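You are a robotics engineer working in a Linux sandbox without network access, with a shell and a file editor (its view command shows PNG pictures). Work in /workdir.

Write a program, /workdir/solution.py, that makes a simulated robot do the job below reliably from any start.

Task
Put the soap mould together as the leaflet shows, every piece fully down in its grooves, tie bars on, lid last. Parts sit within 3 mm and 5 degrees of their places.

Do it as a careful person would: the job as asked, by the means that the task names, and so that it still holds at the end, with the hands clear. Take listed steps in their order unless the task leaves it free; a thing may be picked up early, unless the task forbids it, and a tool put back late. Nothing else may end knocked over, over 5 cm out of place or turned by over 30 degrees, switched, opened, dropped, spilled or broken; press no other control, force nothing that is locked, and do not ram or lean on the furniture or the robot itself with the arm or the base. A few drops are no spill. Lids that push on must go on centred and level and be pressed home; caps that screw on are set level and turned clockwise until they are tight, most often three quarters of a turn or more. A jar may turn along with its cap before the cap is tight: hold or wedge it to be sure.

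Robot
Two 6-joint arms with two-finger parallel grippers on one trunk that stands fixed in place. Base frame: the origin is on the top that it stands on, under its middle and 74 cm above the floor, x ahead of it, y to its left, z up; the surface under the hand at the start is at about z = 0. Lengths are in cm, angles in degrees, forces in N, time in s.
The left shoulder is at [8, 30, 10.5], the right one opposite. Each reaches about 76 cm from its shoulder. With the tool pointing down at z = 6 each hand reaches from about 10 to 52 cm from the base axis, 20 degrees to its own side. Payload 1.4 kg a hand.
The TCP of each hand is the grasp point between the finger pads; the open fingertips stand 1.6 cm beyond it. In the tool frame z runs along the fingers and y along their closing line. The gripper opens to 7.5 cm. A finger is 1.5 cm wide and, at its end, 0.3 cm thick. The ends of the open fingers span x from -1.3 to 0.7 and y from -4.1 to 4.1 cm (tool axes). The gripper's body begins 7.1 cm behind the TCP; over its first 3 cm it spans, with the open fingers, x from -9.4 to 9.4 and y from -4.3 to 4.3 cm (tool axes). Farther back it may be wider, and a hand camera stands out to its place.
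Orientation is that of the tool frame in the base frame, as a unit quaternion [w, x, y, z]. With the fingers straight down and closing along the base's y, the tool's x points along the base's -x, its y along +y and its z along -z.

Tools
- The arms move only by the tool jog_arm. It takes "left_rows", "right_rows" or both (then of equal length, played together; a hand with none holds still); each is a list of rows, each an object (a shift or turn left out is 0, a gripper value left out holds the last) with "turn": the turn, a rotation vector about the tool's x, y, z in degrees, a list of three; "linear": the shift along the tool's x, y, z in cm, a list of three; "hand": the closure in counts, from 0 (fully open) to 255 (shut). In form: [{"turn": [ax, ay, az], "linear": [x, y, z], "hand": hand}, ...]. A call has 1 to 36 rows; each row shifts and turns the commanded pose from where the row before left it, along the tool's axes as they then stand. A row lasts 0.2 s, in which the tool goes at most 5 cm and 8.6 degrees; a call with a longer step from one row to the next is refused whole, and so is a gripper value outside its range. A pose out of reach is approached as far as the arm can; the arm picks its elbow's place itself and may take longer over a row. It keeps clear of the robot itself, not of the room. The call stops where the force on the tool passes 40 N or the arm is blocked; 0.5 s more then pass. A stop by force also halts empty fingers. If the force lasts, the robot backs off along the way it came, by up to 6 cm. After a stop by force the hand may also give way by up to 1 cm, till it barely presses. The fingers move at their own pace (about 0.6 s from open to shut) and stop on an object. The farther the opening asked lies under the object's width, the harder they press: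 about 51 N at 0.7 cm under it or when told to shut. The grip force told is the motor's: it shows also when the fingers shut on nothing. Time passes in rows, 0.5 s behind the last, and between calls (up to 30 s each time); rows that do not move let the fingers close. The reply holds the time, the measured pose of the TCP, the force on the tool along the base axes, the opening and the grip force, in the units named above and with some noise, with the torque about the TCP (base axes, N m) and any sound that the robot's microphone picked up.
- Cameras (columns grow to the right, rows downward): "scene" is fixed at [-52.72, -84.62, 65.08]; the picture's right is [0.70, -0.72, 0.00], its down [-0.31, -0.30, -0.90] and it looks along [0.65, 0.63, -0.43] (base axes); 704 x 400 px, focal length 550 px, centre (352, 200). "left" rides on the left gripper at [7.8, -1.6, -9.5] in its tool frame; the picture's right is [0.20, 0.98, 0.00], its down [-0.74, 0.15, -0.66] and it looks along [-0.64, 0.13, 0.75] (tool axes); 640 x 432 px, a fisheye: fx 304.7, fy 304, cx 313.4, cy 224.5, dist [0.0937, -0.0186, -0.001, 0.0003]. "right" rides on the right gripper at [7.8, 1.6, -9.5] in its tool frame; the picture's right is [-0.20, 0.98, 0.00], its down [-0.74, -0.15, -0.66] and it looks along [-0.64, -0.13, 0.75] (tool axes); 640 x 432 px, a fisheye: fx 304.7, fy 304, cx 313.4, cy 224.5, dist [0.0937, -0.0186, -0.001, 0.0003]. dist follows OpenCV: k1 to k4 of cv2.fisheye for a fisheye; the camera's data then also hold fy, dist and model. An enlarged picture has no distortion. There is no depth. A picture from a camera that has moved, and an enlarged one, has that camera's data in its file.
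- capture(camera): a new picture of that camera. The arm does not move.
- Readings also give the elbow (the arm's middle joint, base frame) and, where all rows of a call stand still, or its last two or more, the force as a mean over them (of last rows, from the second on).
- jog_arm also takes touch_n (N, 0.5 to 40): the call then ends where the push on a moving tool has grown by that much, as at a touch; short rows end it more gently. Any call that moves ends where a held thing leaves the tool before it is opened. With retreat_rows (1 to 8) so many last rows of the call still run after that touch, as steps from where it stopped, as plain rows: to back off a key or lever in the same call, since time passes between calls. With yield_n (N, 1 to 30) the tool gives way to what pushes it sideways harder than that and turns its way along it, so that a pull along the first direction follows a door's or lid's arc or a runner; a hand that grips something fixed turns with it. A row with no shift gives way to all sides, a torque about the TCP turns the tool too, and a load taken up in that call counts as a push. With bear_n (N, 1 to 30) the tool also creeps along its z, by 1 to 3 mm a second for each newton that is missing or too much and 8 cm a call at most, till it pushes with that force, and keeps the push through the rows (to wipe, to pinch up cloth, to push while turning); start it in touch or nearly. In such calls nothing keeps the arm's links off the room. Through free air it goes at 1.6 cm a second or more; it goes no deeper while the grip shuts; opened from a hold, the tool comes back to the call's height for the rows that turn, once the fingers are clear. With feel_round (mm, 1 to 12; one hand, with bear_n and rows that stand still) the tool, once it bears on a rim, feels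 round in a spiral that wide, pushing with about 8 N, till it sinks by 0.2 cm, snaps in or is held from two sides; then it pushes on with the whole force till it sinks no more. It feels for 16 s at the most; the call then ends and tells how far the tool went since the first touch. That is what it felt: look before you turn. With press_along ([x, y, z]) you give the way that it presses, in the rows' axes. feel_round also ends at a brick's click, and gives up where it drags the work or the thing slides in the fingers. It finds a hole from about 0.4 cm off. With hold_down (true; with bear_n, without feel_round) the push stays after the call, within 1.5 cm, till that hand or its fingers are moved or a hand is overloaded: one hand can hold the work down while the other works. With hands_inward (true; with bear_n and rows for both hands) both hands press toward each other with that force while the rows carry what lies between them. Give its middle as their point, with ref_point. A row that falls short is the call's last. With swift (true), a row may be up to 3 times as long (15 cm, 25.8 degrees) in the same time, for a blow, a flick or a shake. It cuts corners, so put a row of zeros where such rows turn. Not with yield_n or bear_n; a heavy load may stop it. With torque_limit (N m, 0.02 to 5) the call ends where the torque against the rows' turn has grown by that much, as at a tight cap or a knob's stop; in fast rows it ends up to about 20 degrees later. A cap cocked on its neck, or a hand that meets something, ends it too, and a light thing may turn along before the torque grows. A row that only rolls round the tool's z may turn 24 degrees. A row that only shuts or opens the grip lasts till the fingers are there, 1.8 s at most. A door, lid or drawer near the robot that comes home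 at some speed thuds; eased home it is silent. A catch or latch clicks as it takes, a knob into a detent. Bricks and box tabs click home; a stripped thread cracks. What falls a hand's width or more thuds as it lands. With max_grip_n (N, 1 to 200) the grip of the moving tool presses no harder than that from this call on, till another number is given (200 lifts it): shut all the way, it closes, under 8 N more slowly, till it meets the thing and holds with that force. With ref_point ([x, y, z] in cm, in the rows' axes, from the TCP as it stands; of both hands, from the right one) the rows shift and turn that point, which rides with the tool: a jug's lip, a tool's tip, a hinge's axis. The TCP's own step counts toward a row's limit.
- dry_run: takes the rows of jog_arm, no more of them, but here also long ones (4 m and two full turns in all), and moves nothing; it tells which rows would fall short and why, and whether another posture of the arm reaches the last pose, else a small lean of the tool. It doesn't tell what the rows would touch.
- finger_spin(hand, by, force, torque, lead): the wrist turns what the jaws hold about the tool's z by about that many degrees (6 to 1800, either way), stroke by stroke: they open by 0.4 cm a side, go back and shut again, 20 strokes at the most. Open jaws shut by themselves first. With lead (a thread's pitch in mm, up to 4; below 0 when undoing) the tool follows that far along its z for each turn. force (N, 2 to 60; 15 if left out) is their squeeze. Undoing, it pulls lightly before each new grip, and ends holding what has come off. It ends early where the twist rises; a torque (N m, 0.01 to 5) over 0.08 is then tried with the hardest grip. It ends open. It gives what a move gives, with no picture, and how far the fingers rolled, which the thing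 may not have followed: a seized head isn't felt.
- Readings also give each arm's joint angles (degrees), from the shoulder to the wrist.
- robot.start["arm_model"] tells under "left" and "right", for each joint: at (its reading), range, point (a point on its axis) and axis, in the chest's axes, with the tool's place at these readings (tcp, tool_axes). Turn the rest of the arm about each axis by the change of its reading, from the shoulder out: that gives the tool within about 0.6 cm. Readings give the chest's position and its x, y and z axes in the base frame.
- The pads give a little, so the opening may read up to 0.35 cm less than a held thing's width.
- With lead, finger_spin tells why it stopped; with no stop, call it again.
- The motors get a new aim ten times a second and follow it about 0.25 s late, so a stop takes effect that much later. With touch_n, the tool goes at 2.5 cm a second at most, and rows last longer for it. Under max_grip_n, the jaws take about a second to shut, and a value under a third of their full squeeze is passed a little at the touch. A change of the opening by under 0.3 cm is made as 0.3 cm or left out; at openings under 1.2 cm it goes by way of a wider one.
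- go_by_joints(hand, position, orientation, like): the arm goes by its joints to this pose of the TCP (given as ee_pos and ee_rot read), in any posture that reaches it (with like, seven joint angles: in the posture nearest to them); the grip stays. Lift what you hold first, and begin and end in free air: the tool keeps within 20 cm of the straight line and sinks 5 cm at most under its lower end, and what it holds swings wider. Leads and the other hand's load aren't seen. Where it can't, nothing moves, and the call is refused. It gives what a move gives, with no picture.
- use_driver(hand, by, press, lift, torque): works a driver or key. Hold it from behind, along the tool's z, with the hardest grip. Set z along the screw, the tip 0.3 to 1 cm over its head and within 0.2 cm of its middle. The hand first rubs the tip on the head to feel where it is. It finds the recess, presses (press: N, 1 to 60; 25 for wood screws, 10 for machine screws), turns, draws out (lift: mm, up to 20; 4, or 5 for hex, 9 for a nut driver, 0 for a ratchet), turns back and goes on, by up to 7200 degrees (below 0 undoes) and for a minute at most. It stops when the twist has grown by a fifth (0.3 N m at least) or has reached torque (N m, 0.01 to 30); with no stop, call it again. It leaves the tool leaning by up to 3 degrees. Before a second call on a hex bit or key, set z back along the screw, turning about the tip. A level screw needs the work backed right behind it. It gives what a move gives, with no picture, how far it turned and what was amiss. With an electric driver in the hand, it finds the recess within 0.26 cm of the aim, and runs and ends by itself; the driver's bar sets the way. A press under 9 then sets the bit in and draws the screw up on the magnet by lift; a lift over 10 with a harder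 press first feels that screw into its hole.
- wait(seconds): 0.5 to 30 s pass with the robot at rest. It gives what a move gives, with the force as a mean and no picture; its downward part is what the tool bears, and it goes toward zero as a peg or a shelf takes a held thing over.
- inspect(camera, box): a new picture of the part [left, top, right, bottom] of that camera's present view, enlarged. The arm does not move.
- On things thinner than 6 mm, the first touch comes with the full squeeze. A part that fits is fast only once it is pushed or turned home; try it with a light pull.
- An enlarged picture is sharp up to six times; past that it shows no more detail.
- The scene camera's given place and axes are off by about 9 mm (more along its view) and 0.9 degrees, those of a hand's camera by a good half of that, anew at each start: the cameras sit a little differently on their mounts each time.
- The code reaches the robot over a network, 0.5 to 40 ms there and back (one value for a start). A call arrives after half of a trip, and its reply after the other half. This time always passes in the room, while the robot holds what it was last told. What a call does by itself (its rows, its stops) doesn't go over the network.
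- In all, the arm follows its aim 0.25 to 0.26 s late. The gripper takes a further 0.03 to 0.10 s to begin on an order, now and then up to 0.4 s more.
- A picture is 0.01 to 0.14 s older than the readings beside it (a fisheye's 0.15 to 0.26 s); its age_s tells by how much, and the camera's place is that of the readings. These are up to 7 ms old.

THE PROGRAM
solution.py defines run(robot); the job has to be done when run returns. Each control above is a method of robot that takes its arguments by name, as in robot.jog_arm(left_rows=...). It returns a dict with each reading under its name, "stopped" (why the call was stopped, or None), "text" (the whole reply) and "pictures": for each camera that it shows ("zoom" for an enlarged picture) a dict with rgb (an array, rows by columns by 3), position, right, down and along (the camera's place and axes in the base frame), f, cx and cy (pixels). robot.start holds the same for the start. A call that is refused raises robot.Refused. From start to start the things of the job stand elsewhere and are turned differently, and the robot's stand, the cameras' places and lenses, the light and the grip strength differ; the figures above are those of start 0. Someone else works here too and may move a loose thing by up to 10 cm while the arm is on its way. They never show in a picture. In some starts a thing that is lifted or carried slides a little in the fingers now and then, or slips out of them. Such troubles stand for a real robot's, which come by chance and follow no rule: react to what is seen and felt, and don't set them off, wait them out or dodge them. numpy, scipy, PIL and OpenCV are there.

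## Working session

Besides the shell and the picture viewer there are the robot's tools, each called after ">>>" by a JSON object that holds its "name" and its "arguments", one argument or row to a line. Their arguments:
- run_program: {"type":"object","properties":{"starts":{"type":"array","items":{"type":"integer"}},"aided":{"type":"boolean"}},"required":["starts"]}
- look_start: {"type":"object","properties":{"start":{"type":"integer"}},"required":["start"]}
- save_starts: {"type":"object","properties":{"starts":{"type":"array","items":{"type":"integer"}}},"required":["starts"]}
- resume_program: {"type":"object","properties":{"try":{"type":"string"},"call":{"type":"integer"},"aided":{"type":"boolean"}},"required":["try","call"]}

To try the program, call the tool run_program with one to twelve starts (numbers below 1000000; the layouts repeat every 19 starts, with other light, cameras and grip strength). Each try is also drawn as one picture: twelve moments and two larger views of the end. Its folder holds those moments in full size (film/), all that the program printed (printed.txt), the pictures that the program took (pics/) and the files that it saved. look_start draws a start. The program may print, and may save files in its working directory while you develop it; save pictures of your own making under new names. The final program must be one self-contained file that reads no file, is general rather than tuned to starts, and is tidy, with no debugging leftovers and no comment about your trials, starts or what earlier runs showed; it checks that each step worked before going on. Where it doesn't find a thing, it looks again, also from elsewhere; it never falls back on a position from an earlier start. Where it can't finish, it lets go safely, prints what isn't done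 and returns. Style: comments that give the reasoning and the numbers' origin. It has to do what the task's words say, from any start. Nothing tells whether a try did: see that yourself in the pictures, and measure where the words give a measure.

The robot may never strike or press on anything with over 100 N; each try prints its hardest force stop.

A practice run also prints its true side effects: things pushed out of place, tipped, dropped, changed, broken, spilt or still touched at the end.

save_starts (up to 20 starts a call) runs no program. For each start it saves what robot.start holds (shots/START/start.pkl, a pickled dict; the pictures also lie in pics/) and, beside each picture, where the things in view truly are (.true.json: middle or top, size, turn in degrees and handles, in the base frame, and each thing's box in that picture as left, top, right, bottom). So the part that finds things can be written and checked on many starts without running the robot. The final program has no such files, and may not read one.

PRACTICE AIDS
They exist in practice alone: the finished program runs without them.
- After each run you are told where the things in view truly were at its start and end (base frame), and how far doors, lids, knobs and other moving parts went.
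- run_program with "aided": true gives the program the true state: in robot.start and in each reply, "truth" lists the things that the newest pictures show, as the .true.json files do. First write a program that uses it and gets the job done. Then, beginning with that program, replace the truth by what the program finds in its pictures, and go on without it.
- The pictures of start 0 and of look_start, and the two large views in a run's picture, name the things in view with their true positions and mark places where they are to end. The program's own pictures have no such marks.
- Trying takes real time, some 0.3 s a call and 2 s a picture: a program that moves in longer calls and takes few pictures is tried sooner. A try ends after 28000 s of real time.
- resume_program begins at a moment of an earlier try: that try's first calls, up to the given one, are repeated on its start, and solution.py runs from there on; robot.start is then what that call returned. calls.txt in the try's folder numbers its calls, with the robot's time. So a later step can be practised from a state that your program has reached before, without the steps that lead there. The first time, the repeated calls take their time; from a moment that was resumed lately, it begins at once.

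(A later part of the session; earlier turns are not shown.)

```bash
cd /workdir && cat src/d_world.py src/e_hand.py
```

```text
# ---------------------------------------------------------------- what is known of the scene
# The arms truly lie degrees away from their readings, while the grooves leave half a millimetre.
# So one Kalman filter holds the errors of the arms and cameras together with the poses of all
# things, and every picture improves all of them.

class World:
    def __init__(self):
        self.state, self.cover, self.things = np.zeros(0), np.zeros((0, 0)), []

    def reserve(self, doubt):
        """Adds unknown numbers with these standard deviations, and tells where they stand."""
        self.state = np.r_[self.state, np.zeros(len(doubt))]
        self.cover = block_diag(self.cover, np.diag(np.square(doubt)))
        return slice(len(self.state) - len(doubt), len(self.state))

    def loosen(self, at, doubt, keep=1.0):
        """Keeps this share of what is known of some numbers, and adds new doubt."""
        self.state[at] *= keep
        self.cover[at] *= keep
        self.cover[:, at] *= keep
        self.cover[at, at] += np.diag(np.square(doubt))

    def known(self):
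        return [thing for thing in self.things if thing.known]

    def distances(self, points, apart=()):
        """How far each of these points is from the things, but for the hands and those named."""
        return np.min([np.full(len(points), np.inf)] + [
            thing.shape.distance(apply(inv(thing.pose), points)) for thing in self.known()
            if thing.paint != 'grip' and thing not in apart], axis=0)

    def room(self, points, apart=()):
        return self.distances(points, apart).min()


class Thing:
    """A shape that lies on the table (parent None) or rides on a hand or on another thing."""

    def __init__(self, world, name, shape=None, paint=None):
        self.world, self.name, self.shape, self.paint = world, name, shape, paint
        self.at, self.parent, self.rest = world.reserve(np.zeros(6)), None, None
        if shape is not None:
            world.things.append(self)

    def put(self, parent, local, doubt):
        """Starts afresh from this pose on the parent; doubt is in the thing's own axes."""
        self.parent, self.rest = parent, local
        self.world.loosen(self.at, doubt, keep=0)

    def loosen(self, doubt):
        self.world.loosen(self.at, doubt)

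    def forget(self):
        self.put(None, None, np.zeros(6))

    def mark(self):
        """A shapeless thing that stays where this one is now, and shares its errors."""
        mark = Thing(self.world, 'mark')
        mark.put(None, self.pose, np.zeros(6))
        link = np.eye(len(self.world.state))
        link[mark.at] = self.slope()
        self.world.cover = link @ self.world.cover @ link.T
        return mark

    @property
    def known(self):
        return self.rest is not None and (not isinstance(self.parent, Thing) or self.parent.known)

    def family(self):
        """This thing and those that ride on it."""
        return [thing for thing in self.world.things if thing is self or thing.parent is self]

    @property
    def local(self):
        return self.rest @ from_twist(self.world.state[self.at])

    @property
    def pose(self):
        return self.local if self.parent is None else self.parent.pose @ self.local

    def slope(self):
        """How the pose's twist depends on the filter's numbers."""
        slope = np.zeros((6, len(self.world.state)))
        if self.parent is not None:
            slope = carry(inv(self.local)) @ self.parent.slope()
        slope[:, self.at] += np.eye(6)
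        return slope


def stood(camera, picture, things):
    """The poses of a camera and of things when a picture was taken. What rides on its hand went with it."""
    then = camera.pose @ picture.offset
    return then, [then @ inv(camera.local) @ thing.local if thing.parent is camera.parent else thing.pose for thing in things]


class Fit:
    """Changes the world's numbers till the edges of the traced things lie on those in one camera's
    pictures. It has to end with accept or with undo."""

    def __init__(self, world, camera, pictures, traced):
        self.world, self.camera, self.pictures, self.traced = world, camera, pictures, traced
        self.things, self.before = world.known(), world.state.copy()
        # The free directions, scaled so that each has a doubt of one.
        slope = np.vstack([camera.slope()] + [t.slope() * (t in traced) for t in self.things])
        sizes, axes = np.linalg.eigh(slope @ world.cover @ slope.T)
        sizes, axes = np.sqrt(sizes[sizes > 1e-10]), axes[:, sizes > 1e-10]
        self.to_twists, self.to_state = axes * sizes, world.cover @ slope.T @ axes / sizes
        self.step = np.zeros(len(sizes))

    def move(self, step):
        self.step = self.step + step
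        self.world.state = self.before + self.to_state @ self.step

    def poses(self, picture):
        return stood(self.camera, picture, self.things)

    def search(self, scale=1.0, pixels=40.0, tries=1500):
        """A wide search: poses are drawn from the doubts (scaled, and limited to so many pixels each),
        and again round the best, while the evidence is blurred less and less."""
        reach = 60
        edges = [Edges(p, *self.poses(p), self.things, self.traced, reach, 12.0) for p in self.pictures]
        evidence = np.vstack([e.score for e in edges])
        if len(evidence) < 10:
            return self
        slope = np.vstack([e.offsets(*self.poses(e.picture))[1] for e in edges]) @ self.to_twists
        _, sizes, axes = np.linalg.svd(slope / np.sqrt(len(slope)), full_matrices=False)
        scale = np.minimum(scale, pixels / np.maximum(sizes[:9], 1e-9))
        widest = np.linalg.norm(scale * sizes[:9])
        if widest < 1.5:  # the refining reaches that far by itself
            return self
        axes = axes[:9]
        slope, start = slope @ axes.T, axes @ self.step
        random, rows = np.random.default_rng(0), np.arange(len(slope))[:, None]
        mean, cover = np.zeros(len(axes)), np.diag(scale ** 2)
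        for blur in np.geomspace(np.clip(widest / 2.5, 1.5, 10), 1.0, 8):
            offsets = np.arange(-int(2.5 * blur), int(2.5 * blur) + 1)
            padded = np.pad(evidence, ((0, 0), (len(offsets) // 2 + 1,) * 2))
            score = np.max([padded[:, i:i + 2 * reach + 3] * np.exp(-0.5 * (o / blur) ** 2)
                            for i, o in enumerate(offsets)], 0)
            steps = mean + random.standard_normal((tries, len(mean))) @ np.linalg.cholesky(cover).T
            at = np.clip(np.rint(slope @ steps.T) + reach + 1, 0, 2 * reach + 2).astype(int)
            total = 60 * score[rows, at].mean(0) - 0.1 * np.square((steps + start) / scale).sum(1)
            best = steps[np.argsort(-total)[:tries // 20]]
            mean, cover = best.mean(0), 0.8 * np.cov(best.T) + 0.2 * cover
        self.move(mean @ axes)
        return self

    def refine(self, widths=(6.0, 3.0, 1.8)):
        """Gauss-Newton steps towards the nearest edges; far ones lose their say as the width shrinks."""
        zooms = [np.sqrt(p.f[0] / self.pictures[0].f[0]) for p in self.pictures]
        for width in widths:
            self.edges = [Edges(p, *self.poses(p), self.things, self.traced, int(width * z + 3), 6.0 * z)
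                          for p, z in zip(self.pictures, zooms)]
            for _ in range(4):
                self.information, pull, self.found = np.eye(len(self.step)), -self.step, []
                for edges, zoom in zip(self.edges, zooms):
                    moved, slope = edges.offsets(*self.poses(edges.picture))
                    slope = slope @ self.to_twists
                    miss, weight = edges.match(moved, width * zoom)
                    self.found.append((miss, weight))
                    # Points on one edge share its error, so a long edge counts less than its length.
                    _, group, sizes = np.unique(edges.owner * PLANES + edges.edge, return_inverse=True,
                                                return_counts=True)
                    weight = weight / (1 + sizes[group] / 8) / (0.2 * width * zoom) ** 2
                    self.information += slope.T @ (weight[:, None] * slope)
                    pull = pull + slope.T @ (weight * miss)
                self.move(np.linalg.solve(self.information, pull))
        return self

    def hits(self, things):
        """For these things' expected edge points: whether each was found, and whether its edge runs lengthwise."""
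        wanted = [k for k, thing in enumerate(self.things) if not things or thing in things]
        return np.hstack([np.array([weight > 0.12, edges.lengthwise])[:, np.isin(edges.owner, wanted)]
                          for edges, (_, weight) in zip(self.edges, self.found)])

    def support(self, *things):
        """The share of these things' expected edge points that was found, and how many were expected."""
        found = self.hits(things)[0]
        return found.sum() / max(len(found), 1), len(found)

    def belief(self, thing):
        """A thing's support, of which chance gives about 0.1; with few points it tends to 0.5. A loose
        thing that was moved along itself keeps its lengthwise edges, so its others are judged apart."""
        found, lengthwise = self.hits([thing])
        groups = (lengthwise, ~lengthwise) if thing.parent is None else (lengthwise | True,)
        return min((found[group].sum() + 2) / (group.sum() + 4) for group in groups)

    def confirms(self, thing):
        """Whether the pictures show enough of a thing where it is thought to be."""
        return self.support(thing)[1] >= 15 and self.belief(thing) >= 0.38

    def accept(self):
        gain = np.eye(len(self.step)) - np.linalg.inv(self.information)
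        cover = self.world.cover - self.to_state @ gain @ self.to_state.T
        self.world.cover = (cover + cover.T) / 2

    def undo(self):
        self.world.state = self.before.copy()


# ---------------------------------------------------------------- the arms

JOINTS = [0, 1, 3, 4, 5, 6]  # of the seven readings the third never moves
BACKLASH = np.array([0.11, 0.035, 0.01, 0.01, 0.04, 0.035]) * DEG  # how far a moving link trails its reading
DEAD_BAND = 0.2 * DEG  # how far the first joint's link trails its command, at least
FIRST_JOINT, LAST_JOINT = np.eye(6)[[0, 5]]
# The first joint follows small steps; the others stick and then jump by half a degree. So a
# correction uses the first of these sets of joints that will do.
JOINT_SETS = np.array([[1, 0, 0, 0, 0, 0], [1, 0, 0, 0, 0, 1], [1, 1, 1, 1, 0, 0], [1, 1, 1, 1, 0, 1], [1, 1, 1, 1, 1, 1]])
FULL_OPENING = 7.5
FRICTION = 9.0  # N; in free air the force reads up to 7
# Sizes of the arm's errors: the joints' zeros, their sag for each N m, the seat of the whole arm,
# and a slack of the tool that changes from move to move.
SLACK = spread(0.07, 0.07, 0.07, 0.17, 0.17, 0.17)
ARM_DOUBT = np.r_[np.full(6, 1.8 * DEG), np.array([0.1, 0.15, 0.15, 0.7, 0.7, 0.5]) * DEG,
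                  spread(0.7, 0.4, 0.4, 0.5, 0.9, 0.5), SLACK]
FINGERS, PALM = (finger_shape(-1), finger_shape(1)), palm_shape()
BODY = np.array([(x, y, -7.1) for x in np.linspace(-9.4, 9.4, 11) for y in np.linspace(-4.3, 4.3, 5)])


class Trouble(Exception):
    """A step did not come out as it should."""


class Jam(Trouble):
    """The hand or its load has met something that is in the way."""


class Slip(Trouble):
    """The held part has left the fingers."""


def aimed(lean):
    """A tool that points down and leans ahead along x, with its camera behind it."""
    return turn(y=180 - lean)


def read_pose(position, quaternion):
    w, vector = quaternion[0], np.array(quaternion[1:], float)
    return pose(rot(2 * np.arctan2(np.linalg.norm(vector), w) * unit(vector)), position)


def row(start, end):
    step = to_twist(inv(start) @ end)
    return {'linear': step[:3].tolist(), 'turn': (step[3:] / DEG).tolist()}


def camera_pose(data):
    return pose(nearest_rotation(np.array([data['right'], data['down'], data['along']]).T), data['position'])


class Hand:
    """One arm. Its poses are true ones: the readings with the learned errors added."""

    def __init__(self, world, robot, side):
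        self.world, self.robot, self.side = world, robot, side
        model, chest = robot.start['arm_model'][side], np.array(robot.start['chest position'])
        self.home, self.points = np.array(model['at'])[JOINTS] * DEG, np.array(model['point'])[JOINTS] + chest
        self.axes, self.limits = unit(np.array(model['axis'])[JOINTS]), np.array(model['range'])[JOINTS].T * DEG
        self.home_tool = pose(nearest_rotation(np.array(model['tool_axes']).T), model['tcp'] + chest)
        self.foot = shift(*self.points[0])
        self.at = world.reserve(ARM_DOUBT)
        self.slack = slice(self.at.stop - 6, self.at.stop)

        self.reading = read_pose(robot.start[side + '_ee_pos'], robot.start[side + '_ee_rot'])
        self.command, self.joints = self.reading, self.home
        self.lead, self.trail = 0.0, np.eye(4)  # what the command has beyond the tool: in the first joint, and else
        self.held, self.width, self.gripped = None, 0.0, None  # a part, and its width and pose when it was taken
        self.camera = Thing(world, side + ' camera')
        self.camera.put(self, inv(self.reading) @ camera_pose(robot.start['pictures'][side]),
                        spread(0.35, 0.35, 0.8, 0.5, 0.5, 0.5))
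        self.fingers = [Thing(world, side + ' finger', shape, 'grip') for shape in FINGERS]
        self.palm = Thing(world, side + ' palm', PALM, 'grip')
        self.palm.put(self, np.eye(4), np.zeros(6))
        self.read(robot.start)

    # ---- geometry

    def chain(self, joints):
        """The tool's pose at these joint angles, and the joints' axes and points."""
        R, p, axes, points = np.eye(3), np.zeros(3), [], []
        for axis, point, angle in zip(self.axes, self.points, joints - self.home):
            axes.append(R @ axis)
            points.append(R @ point + p)
            R = R @ rot(axis * angle)
            p = points[-1] - R @ point
        return pose(R, p) @ self.home_tool, np.array(axes), np.array(points)

    def loads(self, joints):
        """The torques of the arm's weight (N m), from rough masses of its links."""
        tool, axes, points = self.chain(joints)
        middles = np.array([points[0], points[1:3].mean(0), points[2:4].mean(0), points[3], points[4],
                            apply(tool, (-3.5, 0, -9))])
        weights = np.array([0, 13, 10, 4.5, 4, 7])[:, None] * -UP / 100
        return np.array([np.cross(middles[j:] - points[j], weights[j:]).sum(0) @ axes[j] for j in range(6)])

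    def inverse(self, goal, joints, limits):
        """Joint angles for a pose of the bare model, and by how much they miss it (cm; 3 degrees count as one)."""
        scale = np.array([1, 1, 1, 20, 20, 20])
        for _ in range(40):
            tool, axes, points = self.chain(joints)
            miss = scale * np.r_[goal[:3, 3] - tool[:3, 3], rotvec(goal[:3, :3] @ tool[:3, :3].T)]
            slope = scale[:, None] * np.c_[np.cross(axes, tool[:3, 3] - points), axes].T
            pinned = np.where(joints <= limits[0], miss @ slope < 0, (joints >= limits[1]) & (miss @ slope > 0))
            slope[:, pinned] = 0
            step = np.linalg.solve(slope.T @ slope + 0.1 * np.eye(6), miss @ slope)
            joints = np.clip(joints + step / max(1, np.abs(step).max() / 0.4), *limits)
            if np.abs(step).max() < 1e-4:
                break
        return joints, np.linalg.norm(miss)

    def errors(self):
        zeros, sag, seat, slack = self.world.state[self.at].reshape(4, 6)
        return zeros, sag, self.foot @ from_twist(seat) @ inv(self.foot), from_twist(slack)

    def true_pose(self, joints):
        zeros, sag, seat, slack = self.errors()
        return seat @ self.chain(joints + zeros + sag * self.load)[0] @ slack

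    @property
    def pose(self):
        return self.true_pose(self.joints)

    def slope(self):
        zeros, sag = self.errors()[:2]
        tool, axes, points = self.chain(self.joints + zeros + sag * self.load)
        by_joint = np.c_[np.cross(axes, tool[:3, 3] - points) @ tool[:3, :3], axes @ tool[:3, :3]].T
        slope = np.zeros((6, len(self.world.state)))
        slope[:, self.at] = np.c_[by_joint, by_joint * self.load, carry(inv(tool) @ self.foot), np.eye(6)]
        return slope

    def solve(self, goal, near=None, margin=0.7):
        """The joint readings that bring the tool to a true pose, and by how much they miss it."""
        zeros, sag, seat, slack = self.errors()
        if near is None:
            out = goal[:3, 3] - self.points[0]
            bearing = np.arctan2(out[1], out[0])
            near = np.r_[bearing, self.home[1:5], np.clip(wrap(bearing / DEG - heading(goal) + 180), -110, 110) * DEG]
        limits = self.limits + np.array([[margin], [-margin]]) * DEG
        for _ in range(2):
            error = zeros + sag * self.loads(near)
            joints, miss = self.inverse(inv(seat) @ goal @ inv(slack), near + error, limits + error)
            near = joints - error
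        return near, miss

    def reaches(self, *poses, margin=3.0):
        return all(self.solve(goal, margin=margin)[1] < 0.05 for goal in poses)

    def strain(self, goal):
        """How near the joints' limits a pose takes the arm: 0 in the middle of their ranges, over 1 at a limit."""
        joints, miss = self.solve(goal)
        return 100 * miss + np.power(2 * (joints - self.limits.mean(0)) / np.ptp(self.limits, axis=0), 4).sum()

    def clear(self, tool):
        """Whether the arm can come down into this pose without meeting itself. That is in question
        only near its own foot, and there the robot's dry run tells, for a pose 5 mm nearer still."""
        out = (tool[:3, 3] - self.points[0]) * (1, 1, 0)
        if np.linalg.norm(out) > 26:
            return True
        above, down = (self.solve(pose(p=z * UP - 0.5 * unit(out)) @ tool)[0] for z in (10, 0))
        path = [*np.linspace(self.joints, above, 5)[1:], down]
        poses = [self.command, *[self.chain(joints)[0] for joints in path]]
        text = self.robot.dry_run(**{self.side + '_rows': list(map(row, poses, poses[1:]))})['text']
        return not re.search(rf'fall short: row [\d, ]*{len(path)} ', text)

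    def room(self, tool, opening, apart=()):
        """The least distance of the hand in this pose from the table and from things."""
        fingers = [shape.points[::6] + (0, sign * opening / 2, 0) for sign, shape in zip((-1, 1), FINGERS)]
        points = apply(tool, np.vstack([BODY, *fingers]))
        return min(points[:, 2].min(), self.world.room(points, apart))

    # ---- readings

    def place(self, reading):
        """Takes in a new reading of the tool. The farther it has moved, the less of its slack is known."""
        distance, angle = gap(self.reading, reading)
        keep = np.exp(-0.005 - distance / 20 - angle / 40)
        self.world.loosen(self.slack, SLACK * np.sqrt(1 - keep ** 2), keep)
        self.reading, self.motors = reading, self.inverse(reading, self.motors, self.limits + [[-1], [1]])[0]
        self.joints = np.clip(self.joints, self.motors - BACKLASH, self.motors + BACKLASH)
        self.load = self.loads(self.joints)

    def read(self, reply):
        self.motors = np.array(reply[self.side + '_joint angles'])[JOINTS] * DEG
        self.place(read_pose(reply[self.side + '_ee_pos'], reply[self.side + '_ee_rot']))
        self.opening, self.squeeze = reply[self.side + '_width'], reply[self.side + '_finger_force']
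        self.force = np.array(reply[self.side + '_wrist_force'])
        for sign, finger in zip((-1, 1), self.fingers):
            finger.put(self, shift(y=sign * self.opening / 2), spread(0.02, 0.02, 0.02, 0, 0, 0))

    def capture(self):
        data = self.robot.capture(camera=self.side)['pictures'][self.side]
        self.place(camera_pose(data) @ inv(self.camera.rest))
        return Picture(data)

    def enlarge(self, picture, spot, size):
        """An enlarged picture of size cm round a point, or None if the camera doesn't show that."""
        seen = apply(inv(self.camera.pose), spot)
        pixel = picture.project(seen)
        if seen[2] < 1 or not picture.shows(pixel, 15):
            return None
        half = np.clip(picture.f[0] * size / 2 / np.linalg.norm(seen), 50, 110)
        middle = np.clip(pixel, half, picture.size - half)
        box = [int(v) for v in np.r_[middle - half, middle + half]]
        return Picture(self.robot.inspect(camera=self.side, box=box)['pictures']['zoom'])

    def look(self, *spots, size=8.0, picture=None):
        """Improves the world from a new picture, and from enlarged ones round spots (thing, point).
        Returns the fit; things that are not where they were thought to be have no say in it."""
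        pictures = [picture or self.capture()]
        traced = [thing for thing in self.world.known() if thing.paint != 'grip']
        fit = self.agree(pictures, traced)
        closer = [p for p in (self.enlarge(pictures[0], apply(spot[0].pose, spot[1]), size) for spot in spots) if p]
        if closer and fit.traced:
            fit.pictures = pictures + closer
            fit.refine((3.0, 1.8))
        fit.accept()
        return fit

    def agree(self, pictures, traced):
        """The fit of as many of these things as agree with the pictures."""
        while True:
            fit = Fit(self.world, self.camera, pictures, traced).search().refine()
            if fit.support()[0] < 0.6 and traced:
                first = fit.support()[0], fit.step
                fit.move(-fit.step)
                if fit.search(2.5).refine().support()[0] < first[0]:
                    fit.move(first[1] - fit.step)
                    fit.refine((3.0, 1.8))
            wrong = [thing for thing in traced if fit.belief(thing) < 0.3]
            if not wrong:
                return fit
            fit.undo()
            traced = [thing for thing in traced if thing not in wrong]

    # ---- motion

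    def trim(self):
        """Learns what friction and sag now keep the tool from its command. This is for free air only."""
        here = self.chain(self.joints + self.lead * FIRST_JOINT)[0]
        if gap(here, self.command)[0] > 2.5:  # too much for friction: the robot has cut the command short
            self.command = here
        self.trail = inv(here) @ self.command

    def play(self, path, opening=None, **options):
        """Moves through joint readings, a row each."""
        rows = []
        for last, joints in zip([self.joints, *path], path):
            self.lead = np.clip(self.lead + 10 * (joints[0] - last[0]), -DEAD_BAND, DEAD_BAND)
            rows.append(self.chain(joints + self.lead * FIRST_JOINT)[0] @ self.trail)
        return self.send(rows, opening, **options)

    def send(self, commands, opening=None, rest=1, **options):
        """Sends commanded poses as rows. Returns why the arm stopped early, or None."""
        rows = []
        for command in commands:
            distance, angle = gap(self.command, command)
            count = int(max(distance / 4.8, angle / 8.3)) + 1  # a row's limits are 5 cm and 8.6 degrees
            for between in [blend(self.command, command, (k + 1) / count) for k in range(count)]:
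                rows.append(row(self.command, between))
                self.command = between
        rows += [{} for _ in range(rest)]
        if opening is not None:
            rows[0]['hand'] = int(round(255 * (1 - opening / FULL_OPENING)))
        for first in range(0, len(rows), 36):
            reply = self.robot.jog_arm(**{self.side + '_rows': rows[first:first + 36]}, **options)
            self.read(reply)
            if reply['stopped']:
                self.command = self.reading
                return reply['stopped']

    def course(self, poses, pace, start=None):
        """Joint readings along straight lines through true poses, at pace cm a row."""
        path, last = [self.joints], self.pose if start is None else start
        for goal in poses:
            distance, angle = gap(last, goal)
            count = int(max(distance / pace, angle / (2 * pace))) + 1
            for k in range(count):
                path.append(self.solve(blend(last, goal, (k + 1) / count), path[-1])[0])
            last = goal
        return path[1:]

    def line(self, *poses, pace=2.0, **options):
        return self.play(self.course(poses, pace), **options)

    def swing(self, goal, pace=3.0, **options):
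        """Goes a long way: evenly in the joints, which keeps within their ranges, and between
        poses that point down with an even change of height and lean."""
        start, end = self.pose, self.solve(goal)[0]
        distance, angle = gap(start, goal)
        count = int(max(distance / pace, angle / (2 * pace), np.abs(end - self.joints).max() / DEG / 8)) + 1
        path = []
        for share in np.arange(1, count + 1) / count:
            joints = self.joints + share * (end - self.joints)
            if max(start[2, 2], goal[2, 2]) < -0.6:
                over = blend(inv(upright(start)) @ start, inv(upright(goal)) @ goal, share)
                joints = self.solve(upright(self.true_pose(joints)) @ over, joints)[0]
            path.append(joints)
        return self.play(path, **options)

    def hop(self, joints, moved=JOINT_SETS[-1]):
        """Goes to these readings from 1 cm above, and with the last joint from one side. Friction
        then holds the joints back alike each time, and as it will when the tool is lowered."""
        above = self.solve(shift(z=1) @ self.true_pose(joints), joints)[0]
        detour = moved * ((above - joints) * [0, 1, 1, 1, 0, 0] - 1.2 * DEG * LAST_JOINT)
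        return self.play([joints + share * detour for share in (1, 1, 0.5, 0)] if detour.any() else [joints])

    def steer(self, errors, tries=5):
        """Corrects the pose in free air till all of errors(pose of the tool) are under 1. If it meets
        something on the way down, it takes back what it had put down to friction, and says False."""
        trail = self.trail
        for _ in range(tries):
            now = errors(self.pose)
            if np.abs(now).max() < 1:
                break
            slope = np.array([errors(self.true_pose(self.joints + 1e-3 * e)) - now for e in np.eye(6)]).T / 1e-3
            for moved in JOINT_SETS:
                step = np.linalg.solve((slope * moved).T @ (slope * moved) + 100 * np.eye(6), -now @ slope * moved)
                if np.abs(now + slope @ step).max() < 0.95:
                    break
            self.trim()
            self.hop(np.clip(self.joints + step, *self.limits), moved)
            if self.force[2] > FRICTION:
                self.trail = trail
                self.relax()
                return False
        self.trim()
        return True

    def relax(self):
        """Stops pushing against whatever the hand has met."""
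        self.play([self.joints])

    def grip(self, opening, **options):
        self.send([], opening, rest=6, **options)
```

```bash
cd /workdir && cat src/f_find.py src/g_seat.py
```

```text
# ---------------------------------------------------------------- finding things
# A thing is first sought by its colour and outline in a plan of the table. The edge fit then
# has to confirm the find, which also rules out the drawings on the leaflet.

CELL = 0.5
PLAN = np.dstack(np.meshgrid(np.arange(2, 68, CELL), np.arange(-64, 66, CELL)))


def ramp(value, low, high):
    return np.clip((value - low) / (high - low), 0, 1)


def evidence(tones, paint):
    """From -1 to 1: how much log colours, taken relative to the grey fingers, speak for a paint.
    Each ramp lies about half way between that paint and its nearest rival in PAINT."""
    red, green, blue = np.moveaxis(tones, -1, 0)
    is_red = ramp(red - 2 * green + blue, 0.22, 0.42)
    is_wood = ramp(red - blue, 0.29, 0.39) * (1 - is_red)
    is_white = ramp(green, 0.4, 0.6) * (1 - ramp(np.abs(red - blue), 0.08, 0.14))
    if paint == 'blue':  # what lies on a board doesn't speak against it
        return 2 * ramp(blue - red, 0.12, 0.28) - 1 + np.maximum(is_red + is_wood, is_white)
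    return 2 * {'red': is_red, 'white': is_white}.get(paint, is_wood) - 1


class Plan:
    """A picture's evidence for a paint, leaving out what known things explain or hide."""

    def __init__(self, hand, picture, paint):
        things = hand.world.known()
        camera, poses = stood(hand.camera, picture, things)
        self.picture, self.camera, self.stride = picture, camera, 3
        pixels = np.dstack(np.meshgrid(*[np.arange(0.0, n, self.stride) for n in picture.size]))
        rays = picture.rays(pixels.reshape(-1, 2)) @ camera[:3, :3].T
        reach, label, expected = trace(things, poses, camera[:3, 3], rays)
        met = camera[:3, 3] + reach[:, None] * rays
        tones = np.log(picture.colours(pixels).reshape(-1, 3) + 2)
        grey = np.log(PAINT['grip'])
        fingers = (label > 0) & (expected == grey).all(1)  # they tell the camera's colour cast
        values = evidence(tones - np.median(tones[fingers], 0), paint) * (evidence(expected - grey, paint) < 0.5)
        self.values = values.reshape(pixels.shape[:2]).astype(np.float32)
        self.cover = cv2.dilate(met[:, 2].reshape(pixels.shape[:2]).astype(np.float32), np.ones((3, 3)))

    def level(self, height):
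        """The evidence on a level plane; 0 where the picture tells nothing."""
        seen = apply(inv(self.camera), np.dstack([PLAN, np.full(PLAN.shape[:2], height)]))
        pixels = self.picture.project(seen)
        values, cover = (cv2.remap(a, (pixels / self.stride).astype(np.float32), None, cv2.INTER_LINEAR)
                         for a in (self.values, self.cover))
        return values * (self.picture.shows(pixels) & (cover < height + 2) & (np.linalg.norm(seen, axis=2) < 60))


def rectangles(level, size, count=5):
    """The best places in a level plane's evidence for a rectangle that is painted inside and not round about."""
    rim = np.clip(min(size) / 4, 1.0, 2.5)
    half = int(np.hypot(*(size / 2 + rim)) / CELL) + 1
    cells = CELL * np.dstack(np.meshgrid(*[np.arange(-half, half + 1)] * 2))
    angles, scores = np.arange(-90.0, 90.0, 4.0), []
    for angle in angles:
        outside = (np.abs(cells @ turn(z=angle)[:2, :2]) - size / 2).max(2)
        inner = ramp(-outside, -CELL / 2, CELL / 2)
        ring = ramp(-outside, -rim - CELL / 2, -rim + CELL / 2) - inner
        kernel = inner / inner.sum() - 0.5 * ring / ring.sum()
        scores.append(cv2.filter2D(level, -1, kernel, borderType=cv2.BORDER_CONSTANT))
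    scores, places = np.array(scores), []
    while len(places) < count and scores.max() > 0.15:
        k, row, column = np.unravel_index(scores.argmax(), scores.shape)
        places.append(shift(*PLAN[row, column]) @ turn(z=angles[k]))
        near = np.linalg.norm(PLAN - PLAN[row, column], axis=2) < rim + 1
        scores[(np.abs(wrap(angles - angles[k], 180)) < 20)[:, None, None] & near] = -1
    return places


def unrest(thing):
    """How far a thing is from lying at rest (cm): inside something else, or with its middle beside all that it touches."""
    world, family = thing.world, thing.family()
    points, middle = apply(thing.pose, thing.shape.points[::3]), apply(thing.pose, thing.shape.middle)
    gaps = np.minimum(points[:, 2], world.distances(points, family))
    if gaps.min() > 0.4:
        return np.inf
    hull = cv2.convexHull(points[gaps <= 0.4, :2].astype(np.float32))
    return max(-2 * cv2.pointPolygonTest(hull, tuple(middle[:2]), True), -gaps.min())


def toppled(thing, foot):
    """The poses in which a thin part may come to rest when it falls over near this level pose.
    Its cross section is let down on the skyline of the other things, at each lean and place."""
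    (length, thick, height), step, sky = thing.shape.size, 0.1, 1e4
    others = [other for other in thing.world.known() if other.paint != 'grip' and other is not thing]
    grid = np.array(list(product(np.arange(-15, 15, step), np.linspace(-0.45, 0.45, 19) * length, [0])))[:, [1, 0, 2]]
    eye = foot[:3, 3] + sky * UP
    rays = unit(apply(foot, grid) - eye)
    skyline = (sky + rays[:, 2] * trace(others, [other.pose for other in others], eye, rays)[0]).reshape(-1, 19).max(1)
    walls = cv2.dilate(skyline, np.ones((7, 1))).ravel()  # a wall within 3 mm may hold it up
    outline = np.array(list(product([0], (-thick / 2, 0, thick / 2), np.linspace(0, height, 60))))
    rests = []
    for lean, y in product(range(-90, 91, 3), np.arange(-6, 6, 0.2)):
        place = shift(y=y) @ turn(x=lean)
        points, middle = apply(place, outline), apply(place, thing.shape.middle)
        cells = np.rint((points[:, 1] + 15) / step).astype(int)
        z = (skyline[cells] - points[:, 2]).max()
        touching = points[walls[cells] > z + points[:, 2] - 0.15, 1]
        if touching.min() < middle[1] < touching.max() and np.ptp(touching) > 0.3 * thick:
            rests.append((z + middle[2], foot @ shift(z=z) @ place))
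    poses = []
    for _, place in sorted(rests, key=lambda rest: rest[0]):
        if all(np.divide(gap(place, other), (1.0, 10)).max() > 1 for other in poses):
            poses.append(place)
    return poses


def discover(hand, pictures, thing, lies, rests, guesses=()):
    """Seeks a thing in some pictures together: near some guessed poses, and by its colour in each of the
    ways that it may lie (turns of its own axes) and rest (a height, and how much that is in doubt, as it
    is for a thing that slants over an edge)."""
    world = hand.world
    thing.forget()

    def attempt(guess, doubt):
        thing.put(None, guess, np.abs(carry(pose((inv(guess) @ upright(guess))[:3, :3]))) @ doubt)
        return Fit(world, hand.camera, pictures, thing.family()).search(pixels=10).refine()

    def explained():
        fit = Fit(world, hand.camera, pictures, [t for t in world.known() if t.parent is not hand]).refine((1.8,))
        fit.undo()
        share, count = fit.support()
        return count * (share - 0.55)

    def merit(fit):
        """What the thing adds to the edges that are explained: edges taken from its neighbours don't count.
        An end of it has to show. And as one picture hardly tells a higher thing from a nearer one,
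        it has to rest on something, and not within it."""
        (found, lengthwise), gain = fit.hits(thing.family()), 0
        free = world.room([apply(thing.pose, thing.shape.middle)], thing.family()) > -0.1
        if free and found.sum() > 0.65 * len(found) and found[~lengthwise].sum() >= max(4, 0.35 * (~lengthwise).sum()):
            gain = (0.5 + 0.5 * ramp(unrest(thing), 1.0, 0.25)) * (explained() - without - 0.1 * fit.step @ fit.step)
        fit.undo()
        return gain

    # Each start is a pose, its doubt, and a weight: a slanting pose has more freedom to fit, so it has to fit better.
    starts = [(guess, scale * spread(0.7, 0.4, 0.15, 4, 1, 3), 1) for guess in guesses for scale in (0.2, 1)]
    plans, without = [Plan(hand, picture, thing.paint) for picture in pictures], explained()
    for lie, (height, play) in product(lies, rests):
        low, high = np.sort(apply(lie, thing.shape.body), 0)
        lying, doubt = shift(*-(low + high)[:2] / 2, height - low[2]) @ lie, spread(1.0, 1.0, play, 5 * play, 5 * play, 3)
        level = np.mean([plan.level(height + 0.75 * (high - low)[2]) for plan in plans], 0)
        starts += [(place @ lying, doubt, 1 - play / 2.5 / len(pictures)) for place in rectangles(level, (high - low)[:2])]
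    merits = [weight * merit(attempt(guess, doubt)) for guess, doubt, weight in starts]
    DEBUG(locals())
    thing.forget()
    if max(merits, default=0) > 0.5 * thing.shape.size.sum():
        attempt(*starts[np.argmax(merits)][:2]).accept()
    return thing.known
# ---------------------------------------------------------------- putting a held part into its place
# The arm is too soft to slide a part that it presses on, and a blocked part must not be forced.
# So a part is lined up by eye just above its place and lowered lightly. If it doesn't sink, it
# is lifted and tried again a little aside. A slant lets one corner go in before the other.


def standoff(part, where):
    """The height of the highest corner of a part's underside."""
    return apply(where, part.shape.corners * (1, 1, 0))[:, 2].max()


class Seating:
    """Poses are the held part's in the frame of its seat, both turned so that x points away from
    the camera: the part has a far end at +x and a near end at -x."""

    def __init__(self, job, hand, seat, half, attempt):
        self.job, self.hand, self.part, self.seat, self.attempt = job, hand, hand.held, seat, attempt
        self.flip = turn(z=180 * (self.part.local[0, 0] > 0))
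        self.far, self.middle, self.near = np.outer([half, 0, -half], [1, 0, 0])
        self.in_view = True  # whether the pictures show enough of the part to tell a slip
        self.seen = None  # the command at the last look

    def now(self, tool=None):
        return inv(self.seat()) @ (self.hand.pose if tool is None else tool) @ self.part.local @ self.flip

    def at(self, end):
        return apply(self.now(), end)

    def tool(self, target):
        return self.seat() @ target @ self.flip @ inv(self.part.local)

    def slanted(self, end, x, z, slant, far_y=0.0, near_y=0.0):
        """The pose with this end moved by x and z, the far end sloping down, and the ends moved aside."""
        aside = shift(y=(far_y + near_y) / 2) @ turn(z=(far_y - near_y) / (2 * self.far[0]) / DEG)
        return aside @ shift(end[0] + x, 0, z) @ turn(y=slant) @ shift(-end[0])

    def move(self, *targets, pace):
        self.job.go(self.hand, *map(self.tool, targets), pace=pace)

    def look(self, *ends):
        if self.seen is not self.hand.command:
            self.seen = self.hand.command
            self.job.look_at_mould(self.hand, *[(self.part, apply(self.flip, end)) for end in ends], slips=self.in_view)

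    def arrive(self, height):
        """Brings the part high over its place, and makes sure that the mould is still there."""
        for _ in range(3):
            self.job.fly(self.hand, self.tool(height))
            base = self.job.base
            if base in self.job.look_at_mould(self.hand, slips=True).traced or base in self.hand.look().traced:
                return
            self.job.find_again(self.hand, base)
        raise Trouble('the mould does not stay in its place')

    def align(self, target, far_limits, near_limits, ends=()):
        """Corrects till a picture shows both ends within their limits of the target, or for a while."""
        def errors(tool):
            now = self.now(tool)
            off = apply(now, [self.far, self.near]) - apply(target, [self.far, self.near])
            return np.r_[(off / [far_limits, near_limits]).ravel(), now[2, 1] / (1.3 * DEG)]
        free = self.hand.steer(lambda tool: errors(tool) / 1.5, 3)
        for _ in range(4 * free):
            self.look(*ends)
            done = np.abs(errors(self.hand.pose)).max() < 1
            free = self.hand.steer(errors)
            if done or not free:
                break
        if not free:
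            raise Jam(f'the {self.part.name} met something before it was lined up')

    def hover(self, target):
        self.job.check(self.hand, self.hand.hop(self.hand.solve(self.tool(target), self.hand.joints)[0]))

    def sinks(self, end, rim, *steps, depth=0.5):
        """Lowers the part from where it is, and tells whether this end got so deep under the rim.
        Friction alone may hold it back by 7 mm, so an end that has begun to go in is led farther."""
        targets = [step @ self.now() for step in steps]
        for path in (targets, [shift(z=-0.5) @ targets[-1]]):
            self.move(*path, pace=0.4)
            if self.at(end)[2] < rim - 0.2:
                self.look()  # the readings don't show it if the part has turned in the fingers
            if not rim - depth < self.at(end)[2] < rim - 0.2:
                break
        return self.at(end)[2] < rim - depth

    def down(self):
        """Lowers a part that has entered, in steps. It is led 3 mm too far, which the soft arm turns into a few newtons."""
        for wiggle in (0.0, 1.5, -1.5):
            height = self.now()[2, 3]
            for z in np.linspace(height, -0.3, int(max(height, 0) / 1.8) + 2)[1:]:
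                self.move(shift(z=z) @ turn(y=wiggle), pace=0.5)
                if self.now()[2, 3] > z + 0.8:
                    break
            else:
                return
            self.move(shift(z=0.5) @ self.now(), pace=0.3)


def seat_side(seating):
    """The far corner goes into the groove short of its end. Sliding it up to that end brings the
    near corner over the groove, and the walls guide the lower edge as it comes level."""
    s, rim = seating, BASE_SIZE[2] - GROOVE_FLOOR
    s.arrive(s.slanted(s.far, -0.8, rim + 4, 4))
    for y in (0, 0.06, -0.06, 0, 0.12, -0.12, 0.18, -0.18):  # steps under the 1 mm of play
        above = s.slanted(s.far, -0.8, rim + 0.7, 4, y, y)
        s.hover(above)
        s.align(above, (0.4, 0.035, 0.3), (0.4, 0.15, 0.6))
        if s.sinks(s.far, rim, shift(z=-rim - 0.5)):
            break
    else:
        return False
    for push in (0.3, 0.6, 0.9):
        s.move(s.slanted(s.far, push, 0.2, 4), s.slanted(s.far, push, 0.1, 1), s.slanted(s.far, 0.1, -0.2, 0), pace=0.3)
        s.look()
        if s.at(s.near)[2] < rim - 0.5:
            return True
        s.move(s.slanted(s.far, 0.0, 0.0, 4), pace=0.4)
    return False


def seat_plate(seating):
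    """The far corner goes into its slot first. The loose far side then leans away by up to 5 mm,
    which leaves the near corner a wide way in, 3 mm short of its slot's bottom."""
    s, rim = seating, GROOVE_FLOOR + SIDE_SIZE[2] - BASE_SIZE[2]
    s.arrive(shift(z=rim + 3))
    # A corner that was too far back may have sunk beside the side, so a new attempt begins farther ahead.
    for x, y in ((0, 0), (0, 0.07), (-0.25, -0.07), (-0.25, 0.03), (-0.1, 0.14), (-0.1, -0.14), (-0.45, 0)):
        above = s.slanted(s.far, x - 0.2 + 0.2 * (s.attempt % 2), rim + 0.5, 10, y, y)
        s.hover(above)
        s.align(above, (0.13, 0.04, 0.25), (0.3, 0.1, 0.5), [s.far])
        if s.sinks(s.far, rim, shift(z=-1.1), shift(0.3 - x, 0, -1.65), depth=0.7):
            break
    else:
        return False
    s.in_view, far_y = False, y
    for k, (x, y) in enumerate(((0, 0), (0, 0.07), (0.25, -0.07), (0.4, 0.02), (0.25, 0.14), (0.25, -0.14))):
        above = s.slanted(s.near, x + 0.25, rim + 0.5, 10, far_y, y)
        if k:
            s.hover(above)
        s.align(above, (1.0, 0.1, 0.7), (1.0, 0.04, 0.4))
        if s.at(s.far)[2] > rim - 0.3:
            break
        if s.sinks(s.near, rim, shift(z=-1.5)):
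            s.move(s.slanted(s.near, 0.1, rim - 2.2, 0), pace=0.4)
            return True
    return False


def seat_tie(seating):
    """The pins' chamfers catch a hole from 2 mm off, so the bar goes onto both at once."""
    s, rim = seating, GROOVE_FLOOR + PIN_TOP - MOULD_TOP
    s.arrive(shift(z=rim + 3))
    for x, y in ((0, 0), (-0.2, 0), (0.2, 0), (0, 0.15), (0, -0.15), (-0.4, 0), (0.4, 0)):
        above = shift(x, y, rim + 0.5)
        s.hover(above)
        s.align(above, (0.1, 0.07, 0.3), (0.1, 0.07, 0.3))
        if s.sinks(s.middle, rim, shift(z=-1.6)):
            return True
    return False


def seat_lid(seating):
    """The tie bars leave the lid 3 mm at each end, and the mould leaves its plug 2 mm all round. So it
    is lined up over the bars, and once more between them. It may tip on its knob: every corner has to sink."""
    s, limits = seating, (0.1, 0.07, 0.25)
    s.job.watch(s.job.other(s.hand))
    s.arrive(shift(z=TIE_SIZE[2] + 3))
    for x, y in ((0, 0), (0, 0), (0.12, 0), (-0.12, 0), (0, 0.12), (0, -0.12)):
        s.hover(shift(x, y, TIE_SIZE[2] + 0.6))
        for rim, over, under in ((TIE_SIZE[2], 0.6, 0.7), (PLUG_SIZE[2], 0.4, 0.7)):
            s.align(shift(x, y, rim + over), limits, limits)
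            s.move(shift(z=rim - under - s.now()[2, 3]) @ s.now(), pace=0.3)
            s.look()
            if standoff(s.part, s.now()) > rim - 0.2:
                break
        else:
            return True
    return False
```

```bash
cd /workdir && cat src/h_scene.py
```

```text
# ---------------------------------------------------------------- the table and what is on it

SKY = 11.6  # the highest things, the pins, reach up to 10.6
LEAFLET_X = 49.0  # where the leaflet may begin
STILL, HALF_TURN, ON_EDGE = np.eye(4), turn(z=180), turn(x=90)
IN_HAND = spread(0.5, 0.05, 0.35, 0.4, 4, 0.4)  # the pads hold a part's faces, but it may slide along them
ON_EDGES = IN_HAND[[0, 2, 1, 3, 5, 4]]  # the same where they hold its top and bottom
ON_KNOB = spread(0.4, 0.4, 0.35, 4, 4, 5)  # a round knob squares nothing up


def by_edges(part):
    """Whether a held part has its top and bottom between the pads."""
    return abs(part.local[1, 2]) > 0.7


class Scene:
    """The things, and how the hands move over them and look at them."""

    def __init__(self, robot):
        self.world = world = World()
        self.left, self.right = Hand(world, robot, 'left'), Hand(world, robot, 'right')
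        for hand in (self.left, self.right):  # the fingers in view tell how the camera sits
            Fit(world, hand.camera, [Picture(robot.start['pictures'][hand.side])], hand.fingers).search().refine().accept()

        def parts(count, name, shape, paint):
            return [Thing(world, name, shape, paint) for _ in range(count)]
        self.base = Thing(world, 'base', base_shape(), 'beech')
        self.stand, self.rack = Thing(world, 'stand', stand_shape(), 'blue'), Thing(world, 'rack', rack_shape(), 'blue')
        self.lid = Thing(world, 'lid', lid_shape(), 'pine')
        self.sides = parts(2, 'side', side_shape(), 'pine')
        self.ends = parts(2, 'end board', plain(END_SIZE, 'beech', glare=0.7), 'beech')
        self.dividers = parts(5, 'divider', plain(DIVIDER_SIZE, 'white', bevel=0.06), 'white')
        self.ties = parts(2, 'tie bar', plain(TIE_SIZE, 'red', bevel=0.08), 'red')
        # The holders' slots, measured like the parts; the pictures have to confirm what stands in them.
        for side, y, facing in zip(self.sides, STAND_Y, (HALF_TURN, STILL)):
            side.put(self.stand, shift(0, y, BOARD_TOP) @ facing, spread(0.3, 0.1, 0.02, 0.3, 0.1, 0.3))
        for plate, x in zip(self.dividers + self.ends, RACK_X):
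            plate.put(self.rack, shift(x, RACK_Y, BOARD_TOP) @ turn(z=90), spread(0.1, 0.1, 0.02, 0.5, 0.1, 0.5))
        self.thin = self.sides + self.dividers + self.ends
        # Where each part can be put down. The rack's block is empty by the time that a tie bar is taken.
        self.homes = {part: (part.parent, part.rest) for part in self.thin}
        self.homes.update({tie: (self.rack, shift(0, RACK_Y, HOLDER_TOP)) for tie in self.ties})
        self.homes[self.lid] = self.stand, shift(0, -5.8, BOARD_TOP)
        self.handled, self.watcher = set(), None

    # ---- moving

    def other(self, hand):
        return self.right if hand is self.left else self.left

    def go(self, hand, *poses, **options):
        self.check(hand, hand.line(*poses, **options))

    def check(self, hand, stopped):
        if hand.held and hand.opening < hand.width / 2:
            part, hand.held = hand.held, None
            part.put(None, upright(part.pose), np.zeros(6))
            raise Slip(f'the {part.name} slipped out')
        if stopped:
            raise Jam(f'the {hand.side} arm was stopped ({stopped})')

    def raised(self, hand, tool):
        """This pose, lifted till the hand and its load pass over everything."""
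        lowest = min(tool[2, 3] - 1.8, apply(tool, BODY)[:, 2].min())
        if hand.held:
            corners = apply(tool @ hand.held.local, hand.held.shape.corners)
            lowest = min(lowest, corners[:, 2].min() - 1.0)  # it may sink in the grip
        return shift(z=max(SKY + 2 * (self.lid.parent is self.base) - lowest, 0)) @ tool

    def rise(self, hand):
        if self.raised(hand, hand.pose)[2, 3] > hand.pose[2, 3] + 0.5:
            self.go(hand, self.raised(hand, hand.pose))

    def fly(self, hand, goal, opening=None):
        self.rise(hand)
        self.check(hand, hand.swing(self.raised(hand, goal), opening=opening))
        if hand.pose[2, 3] > goal[2, 3] + 1:
            self.go(hand, goal)
        hand.trim()

    def outlook(self, hand, bearing):
        """From here the camera sees the table from about 12 to 50 cm out."""
        return shift(*hand.points[0, :2]) @ turn(z=bearing) @ shift(17, 0, 20) @ aimed(15)

    def park(self, hand):
        self.watcher = None if hand is self.watcher else self.watcher
        self.fly(hand, self.outlook(hand, 20 if hand is self.left else -20), FULL_OPENING)

    def vantages(self, hand, spot, count):
        """So many poses within reach that show a spot well, from directions far apart. The picture
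        is free of the fingers from 11 to 41 degrees over its middle."""
        out = np.asarray(spot)[:2] - hand.points[0, :2]
        poses = [shift(*hand.points[0, :2]) @ turn(z=np.arctan2(out[1], out[0]) / DEG + aside) @ shift(reach, 0, z)
                 @ aimed(lean) @ turn(z=roll) for aside in range(-30, 31, 15) for reach in range(14, 47, 4)
                 for z, lean in ((16, 7), (18, 20)) for roll in (0, 45, -45, 90, -90)]
        cameras = np.array(poses) @ hand.camera.local
        sights = spot - cameras[:, :3, 3]
        right, down, ahead = np.einsum('ni,nij->jn', sights, cameras[:, :3, :3])
        costs = (np.square(np.arctan2(right, ahead) / (20 * DEG)) + np.square((np.arctan2(down, ahead) / DEG + 18) / 8)
                 + np.linalg.norm(sights, axis=1) / 8)
        chosen, apart = [], np.full(len(poses), 35.0)
        while len(chosen) < count and costs.min() < 7:
            k = np.argmin(np.where(costs < 7, costs - apart / 8, np.inf))
            costs[k] = np.inf
            if poses[k][0, 3] < LEAFLET_X and hand.reaches(poses[k]):
                chosen.append(poses[k])
                apart = np.minimum(apart, np.linalg.norm(unit(sights) - unit(sights[k]), axis=1) / DEG)
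        return chosen

    def watch(self, hand):
        """Posts a free hand beside the mould, where its camera sees all that the held lid hides from the other one."""
        if self.watcher is None:
            self.fly(hand, self.base.pose @ shift(0, -19, 25) @ turn(z=90) @ aimed(42), 0)
            self.watcher = hand

    # ---- looking

    def seek(self, hand, things, rounds, guesses=()):
        """Looks from one round of poses after the other, till the pictures of a round show all the things."""
        for views in filter(None, rounds):
            pictures, marks = [], []
            for view in views:
                self.fly(hand, self.raised(hand, view), None if hand.held else FULL_OPENING)
                pictures += hand.look().pictures
                marks.append(hand.camera.mark())
            for picture, mark in zip(pictures, marks):
                picture.offset = inv(hand.camera.pose) @ mark.pose
            if all(thing.known or discover(hand, pictures, thing, *self.ways_to_lie(thing), guesses) for thing in things):
                return True
        return False

    def ways_to_lie(self, thing):
        if thing in (self.base, self.stand, self.rack):
            return [STILL] if thing is self.base else [STILL, HALF_TURN], [(0, 0.02)]
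        rests = [(0, 0.1), (BOARD_TOP, 0.1), (BOARD_TOP / 2, 0.8)] + [(HOLDER_TOP, 0.4)] * (thing in self.handled)
        if thing in self.sides:  # its outline doesn't tell which way it faces; only its falls do
            return [], []
        return [STILL] if thing is self.lid else [STILL, ON_EDGE], rests

    def falls(self, thing, last):
        """The poses that a thing may have come to from its last one. A thin part may be in its slot
        wholly, by a corner or not at all, or it may have fallen over."""
        if thing not in self.thin:
            return [last]
        board, home = self.homes[thing]
        depth = HOLDER_TOP - BOARD_TOP
        tilt = depth / thing.shape.size[0] / DEG
        ways_in = (0, 0), (depth, 0), (depth / 2, tilt), (depth / 2, -tilt)
        return [last, *[board.pose @ home @ shift(z=z) @ turn(y=angle) for z, angle in ways_in], *toppled(thing, upright(last))]

    def survey(self):
        left, right = self.left, self.right
        for hand, things, bearings in ((left, [self.base], (-50, -70, -30)), (left, [self.stand, self.lid], (20, 0, 35, -20)),
                                       (right, [self.base], (55,)), (right, [self.rack], (0, 15, -15))):
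            if not self.seek(hand, things, [[self.outlook(hand, bearing)] for bearing in bearings]):
                raise Trouble('not found: ' + ', '.join(thing.name for thing in things if not thing.known))

    def find_again(self, hand, thing):
        """Seeks a thing from three sides of its last place, and then over all of the table that the hand overlooks."""
        if self.watcher:
            self.park(self.watcher)
        sign = 1 if hand is self.left else -1
        spots = [(x, sign * y, 0) for x, y in ((35, 40), (18, 37), (50, 36), (35, 52), (32, 15), (32, -5), (15, 12))]
        last, guesses = (thing.parent, thing.rest), []
        if thing.known:
            spots.insert(0, apply(thing.pose, thing.shape.middle))
            guesses = [thing.pose, *self.falls(thing)] if thing in self.thin else [thing.pose]
        thing.forget()
        if not self.seek(hand, [thing], (self.vantages(hand, spot, 3) for spot in spots), guesses):
            thing.put(*last, np.zeros(6))  # good enough for letting go
            raise Trouble(f'the {thing.name} was not found')
        if thing in self.thin:
            board, home = self.homes[thing]
            distance, angle = gap(board.pose @ home, thing.pose)
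            if distance < 0.4 and angle < 10:  # it is in its slot
                thing.put(board, inv(board.pose) @ thing.pose, spread(0.05, 0.05, 0.02, 0.5, 0.1, 0.3))

    def reconsider(self, hand, picture, part, guesses, doubt):
        """Moves a part to the best of some guesses, if that fits the picture clearly better than
        its present pose does. It is fitted by itself, as the many edges behind it would drown that."""
        world = self.world

        def attempt(guess):
            part.put(part.parent, guess, doubt)
            return Fit(world, hand.camera, [picture], [part]).search(tries=600).refine()

        def merit(fit):
            share, count = fit.support()
            fit.undo()
            return count * (share - 0.5)
        fit = Fit(world, hand.camera, [picture], [part]).refine((3.0, 1.8))
        share, count = fit.support()
        least = merit(fit) + 0.1 * count + 5
        if share > 0.85:
            return
        before = part.rest, world.state.copy(), world.cover.copy()
        merits = [merit(attempt(guess)) for guess in guesses]
        if max(merits) > least:
            attempt(guesses[np.argmax(merits)]).accept()
        else:
            part.rest, world.state, world.cover = before

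    def look_in_hand(self, hand, eye, picture):
        """A held part may have sunk and tipped between the pads. The eye is the hand that took the picture."""
        guesses = [pose(p=-drop * hand.pose[2, :3]) @ turn(y=tilt) @ hand.gripped
                   for drop in (0.2, 0.8, 1.4) for tilt in (0, -7, 7, -14, 14)]
        self.reconsider(eye, picture, hand.held, guesses, self.play_in_hand(hand.held))

    def play_in_hand(self, part):
        return ON_KNOB if part is self.lid else ON_EDGES if by_edges(part) else IN_HAND

    def look_at_mould(self, hand, *spots, slips=False):
        """Everything that the held part touches gives way a little, so each look starts with new doubt."""
        self.base.loosen(spread(0.05, 0.05, 0, 0, 0, 0.15))
        for side in self.sides:
            if side.parent is self.base:
                side.loosen(spread(0.03, 0.02, 0, 1, 0, 0.05))
        if self.watcher:
            self.lid.loosen(ON_KNOB / 4)
            spots = [(self.lid, (x, 0, LID_SIZE[2])) for x in around(0, LID_SIZE[0])]
        eye = self.watcher or hand
        picture = eye.capture()
        if slips:
            self.look_in_hand(hand, eye, picture)
        fit = eye.look(*spots, size=5, picture=picture)
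        if self.watcher:
            hand.look()
        return fit
```

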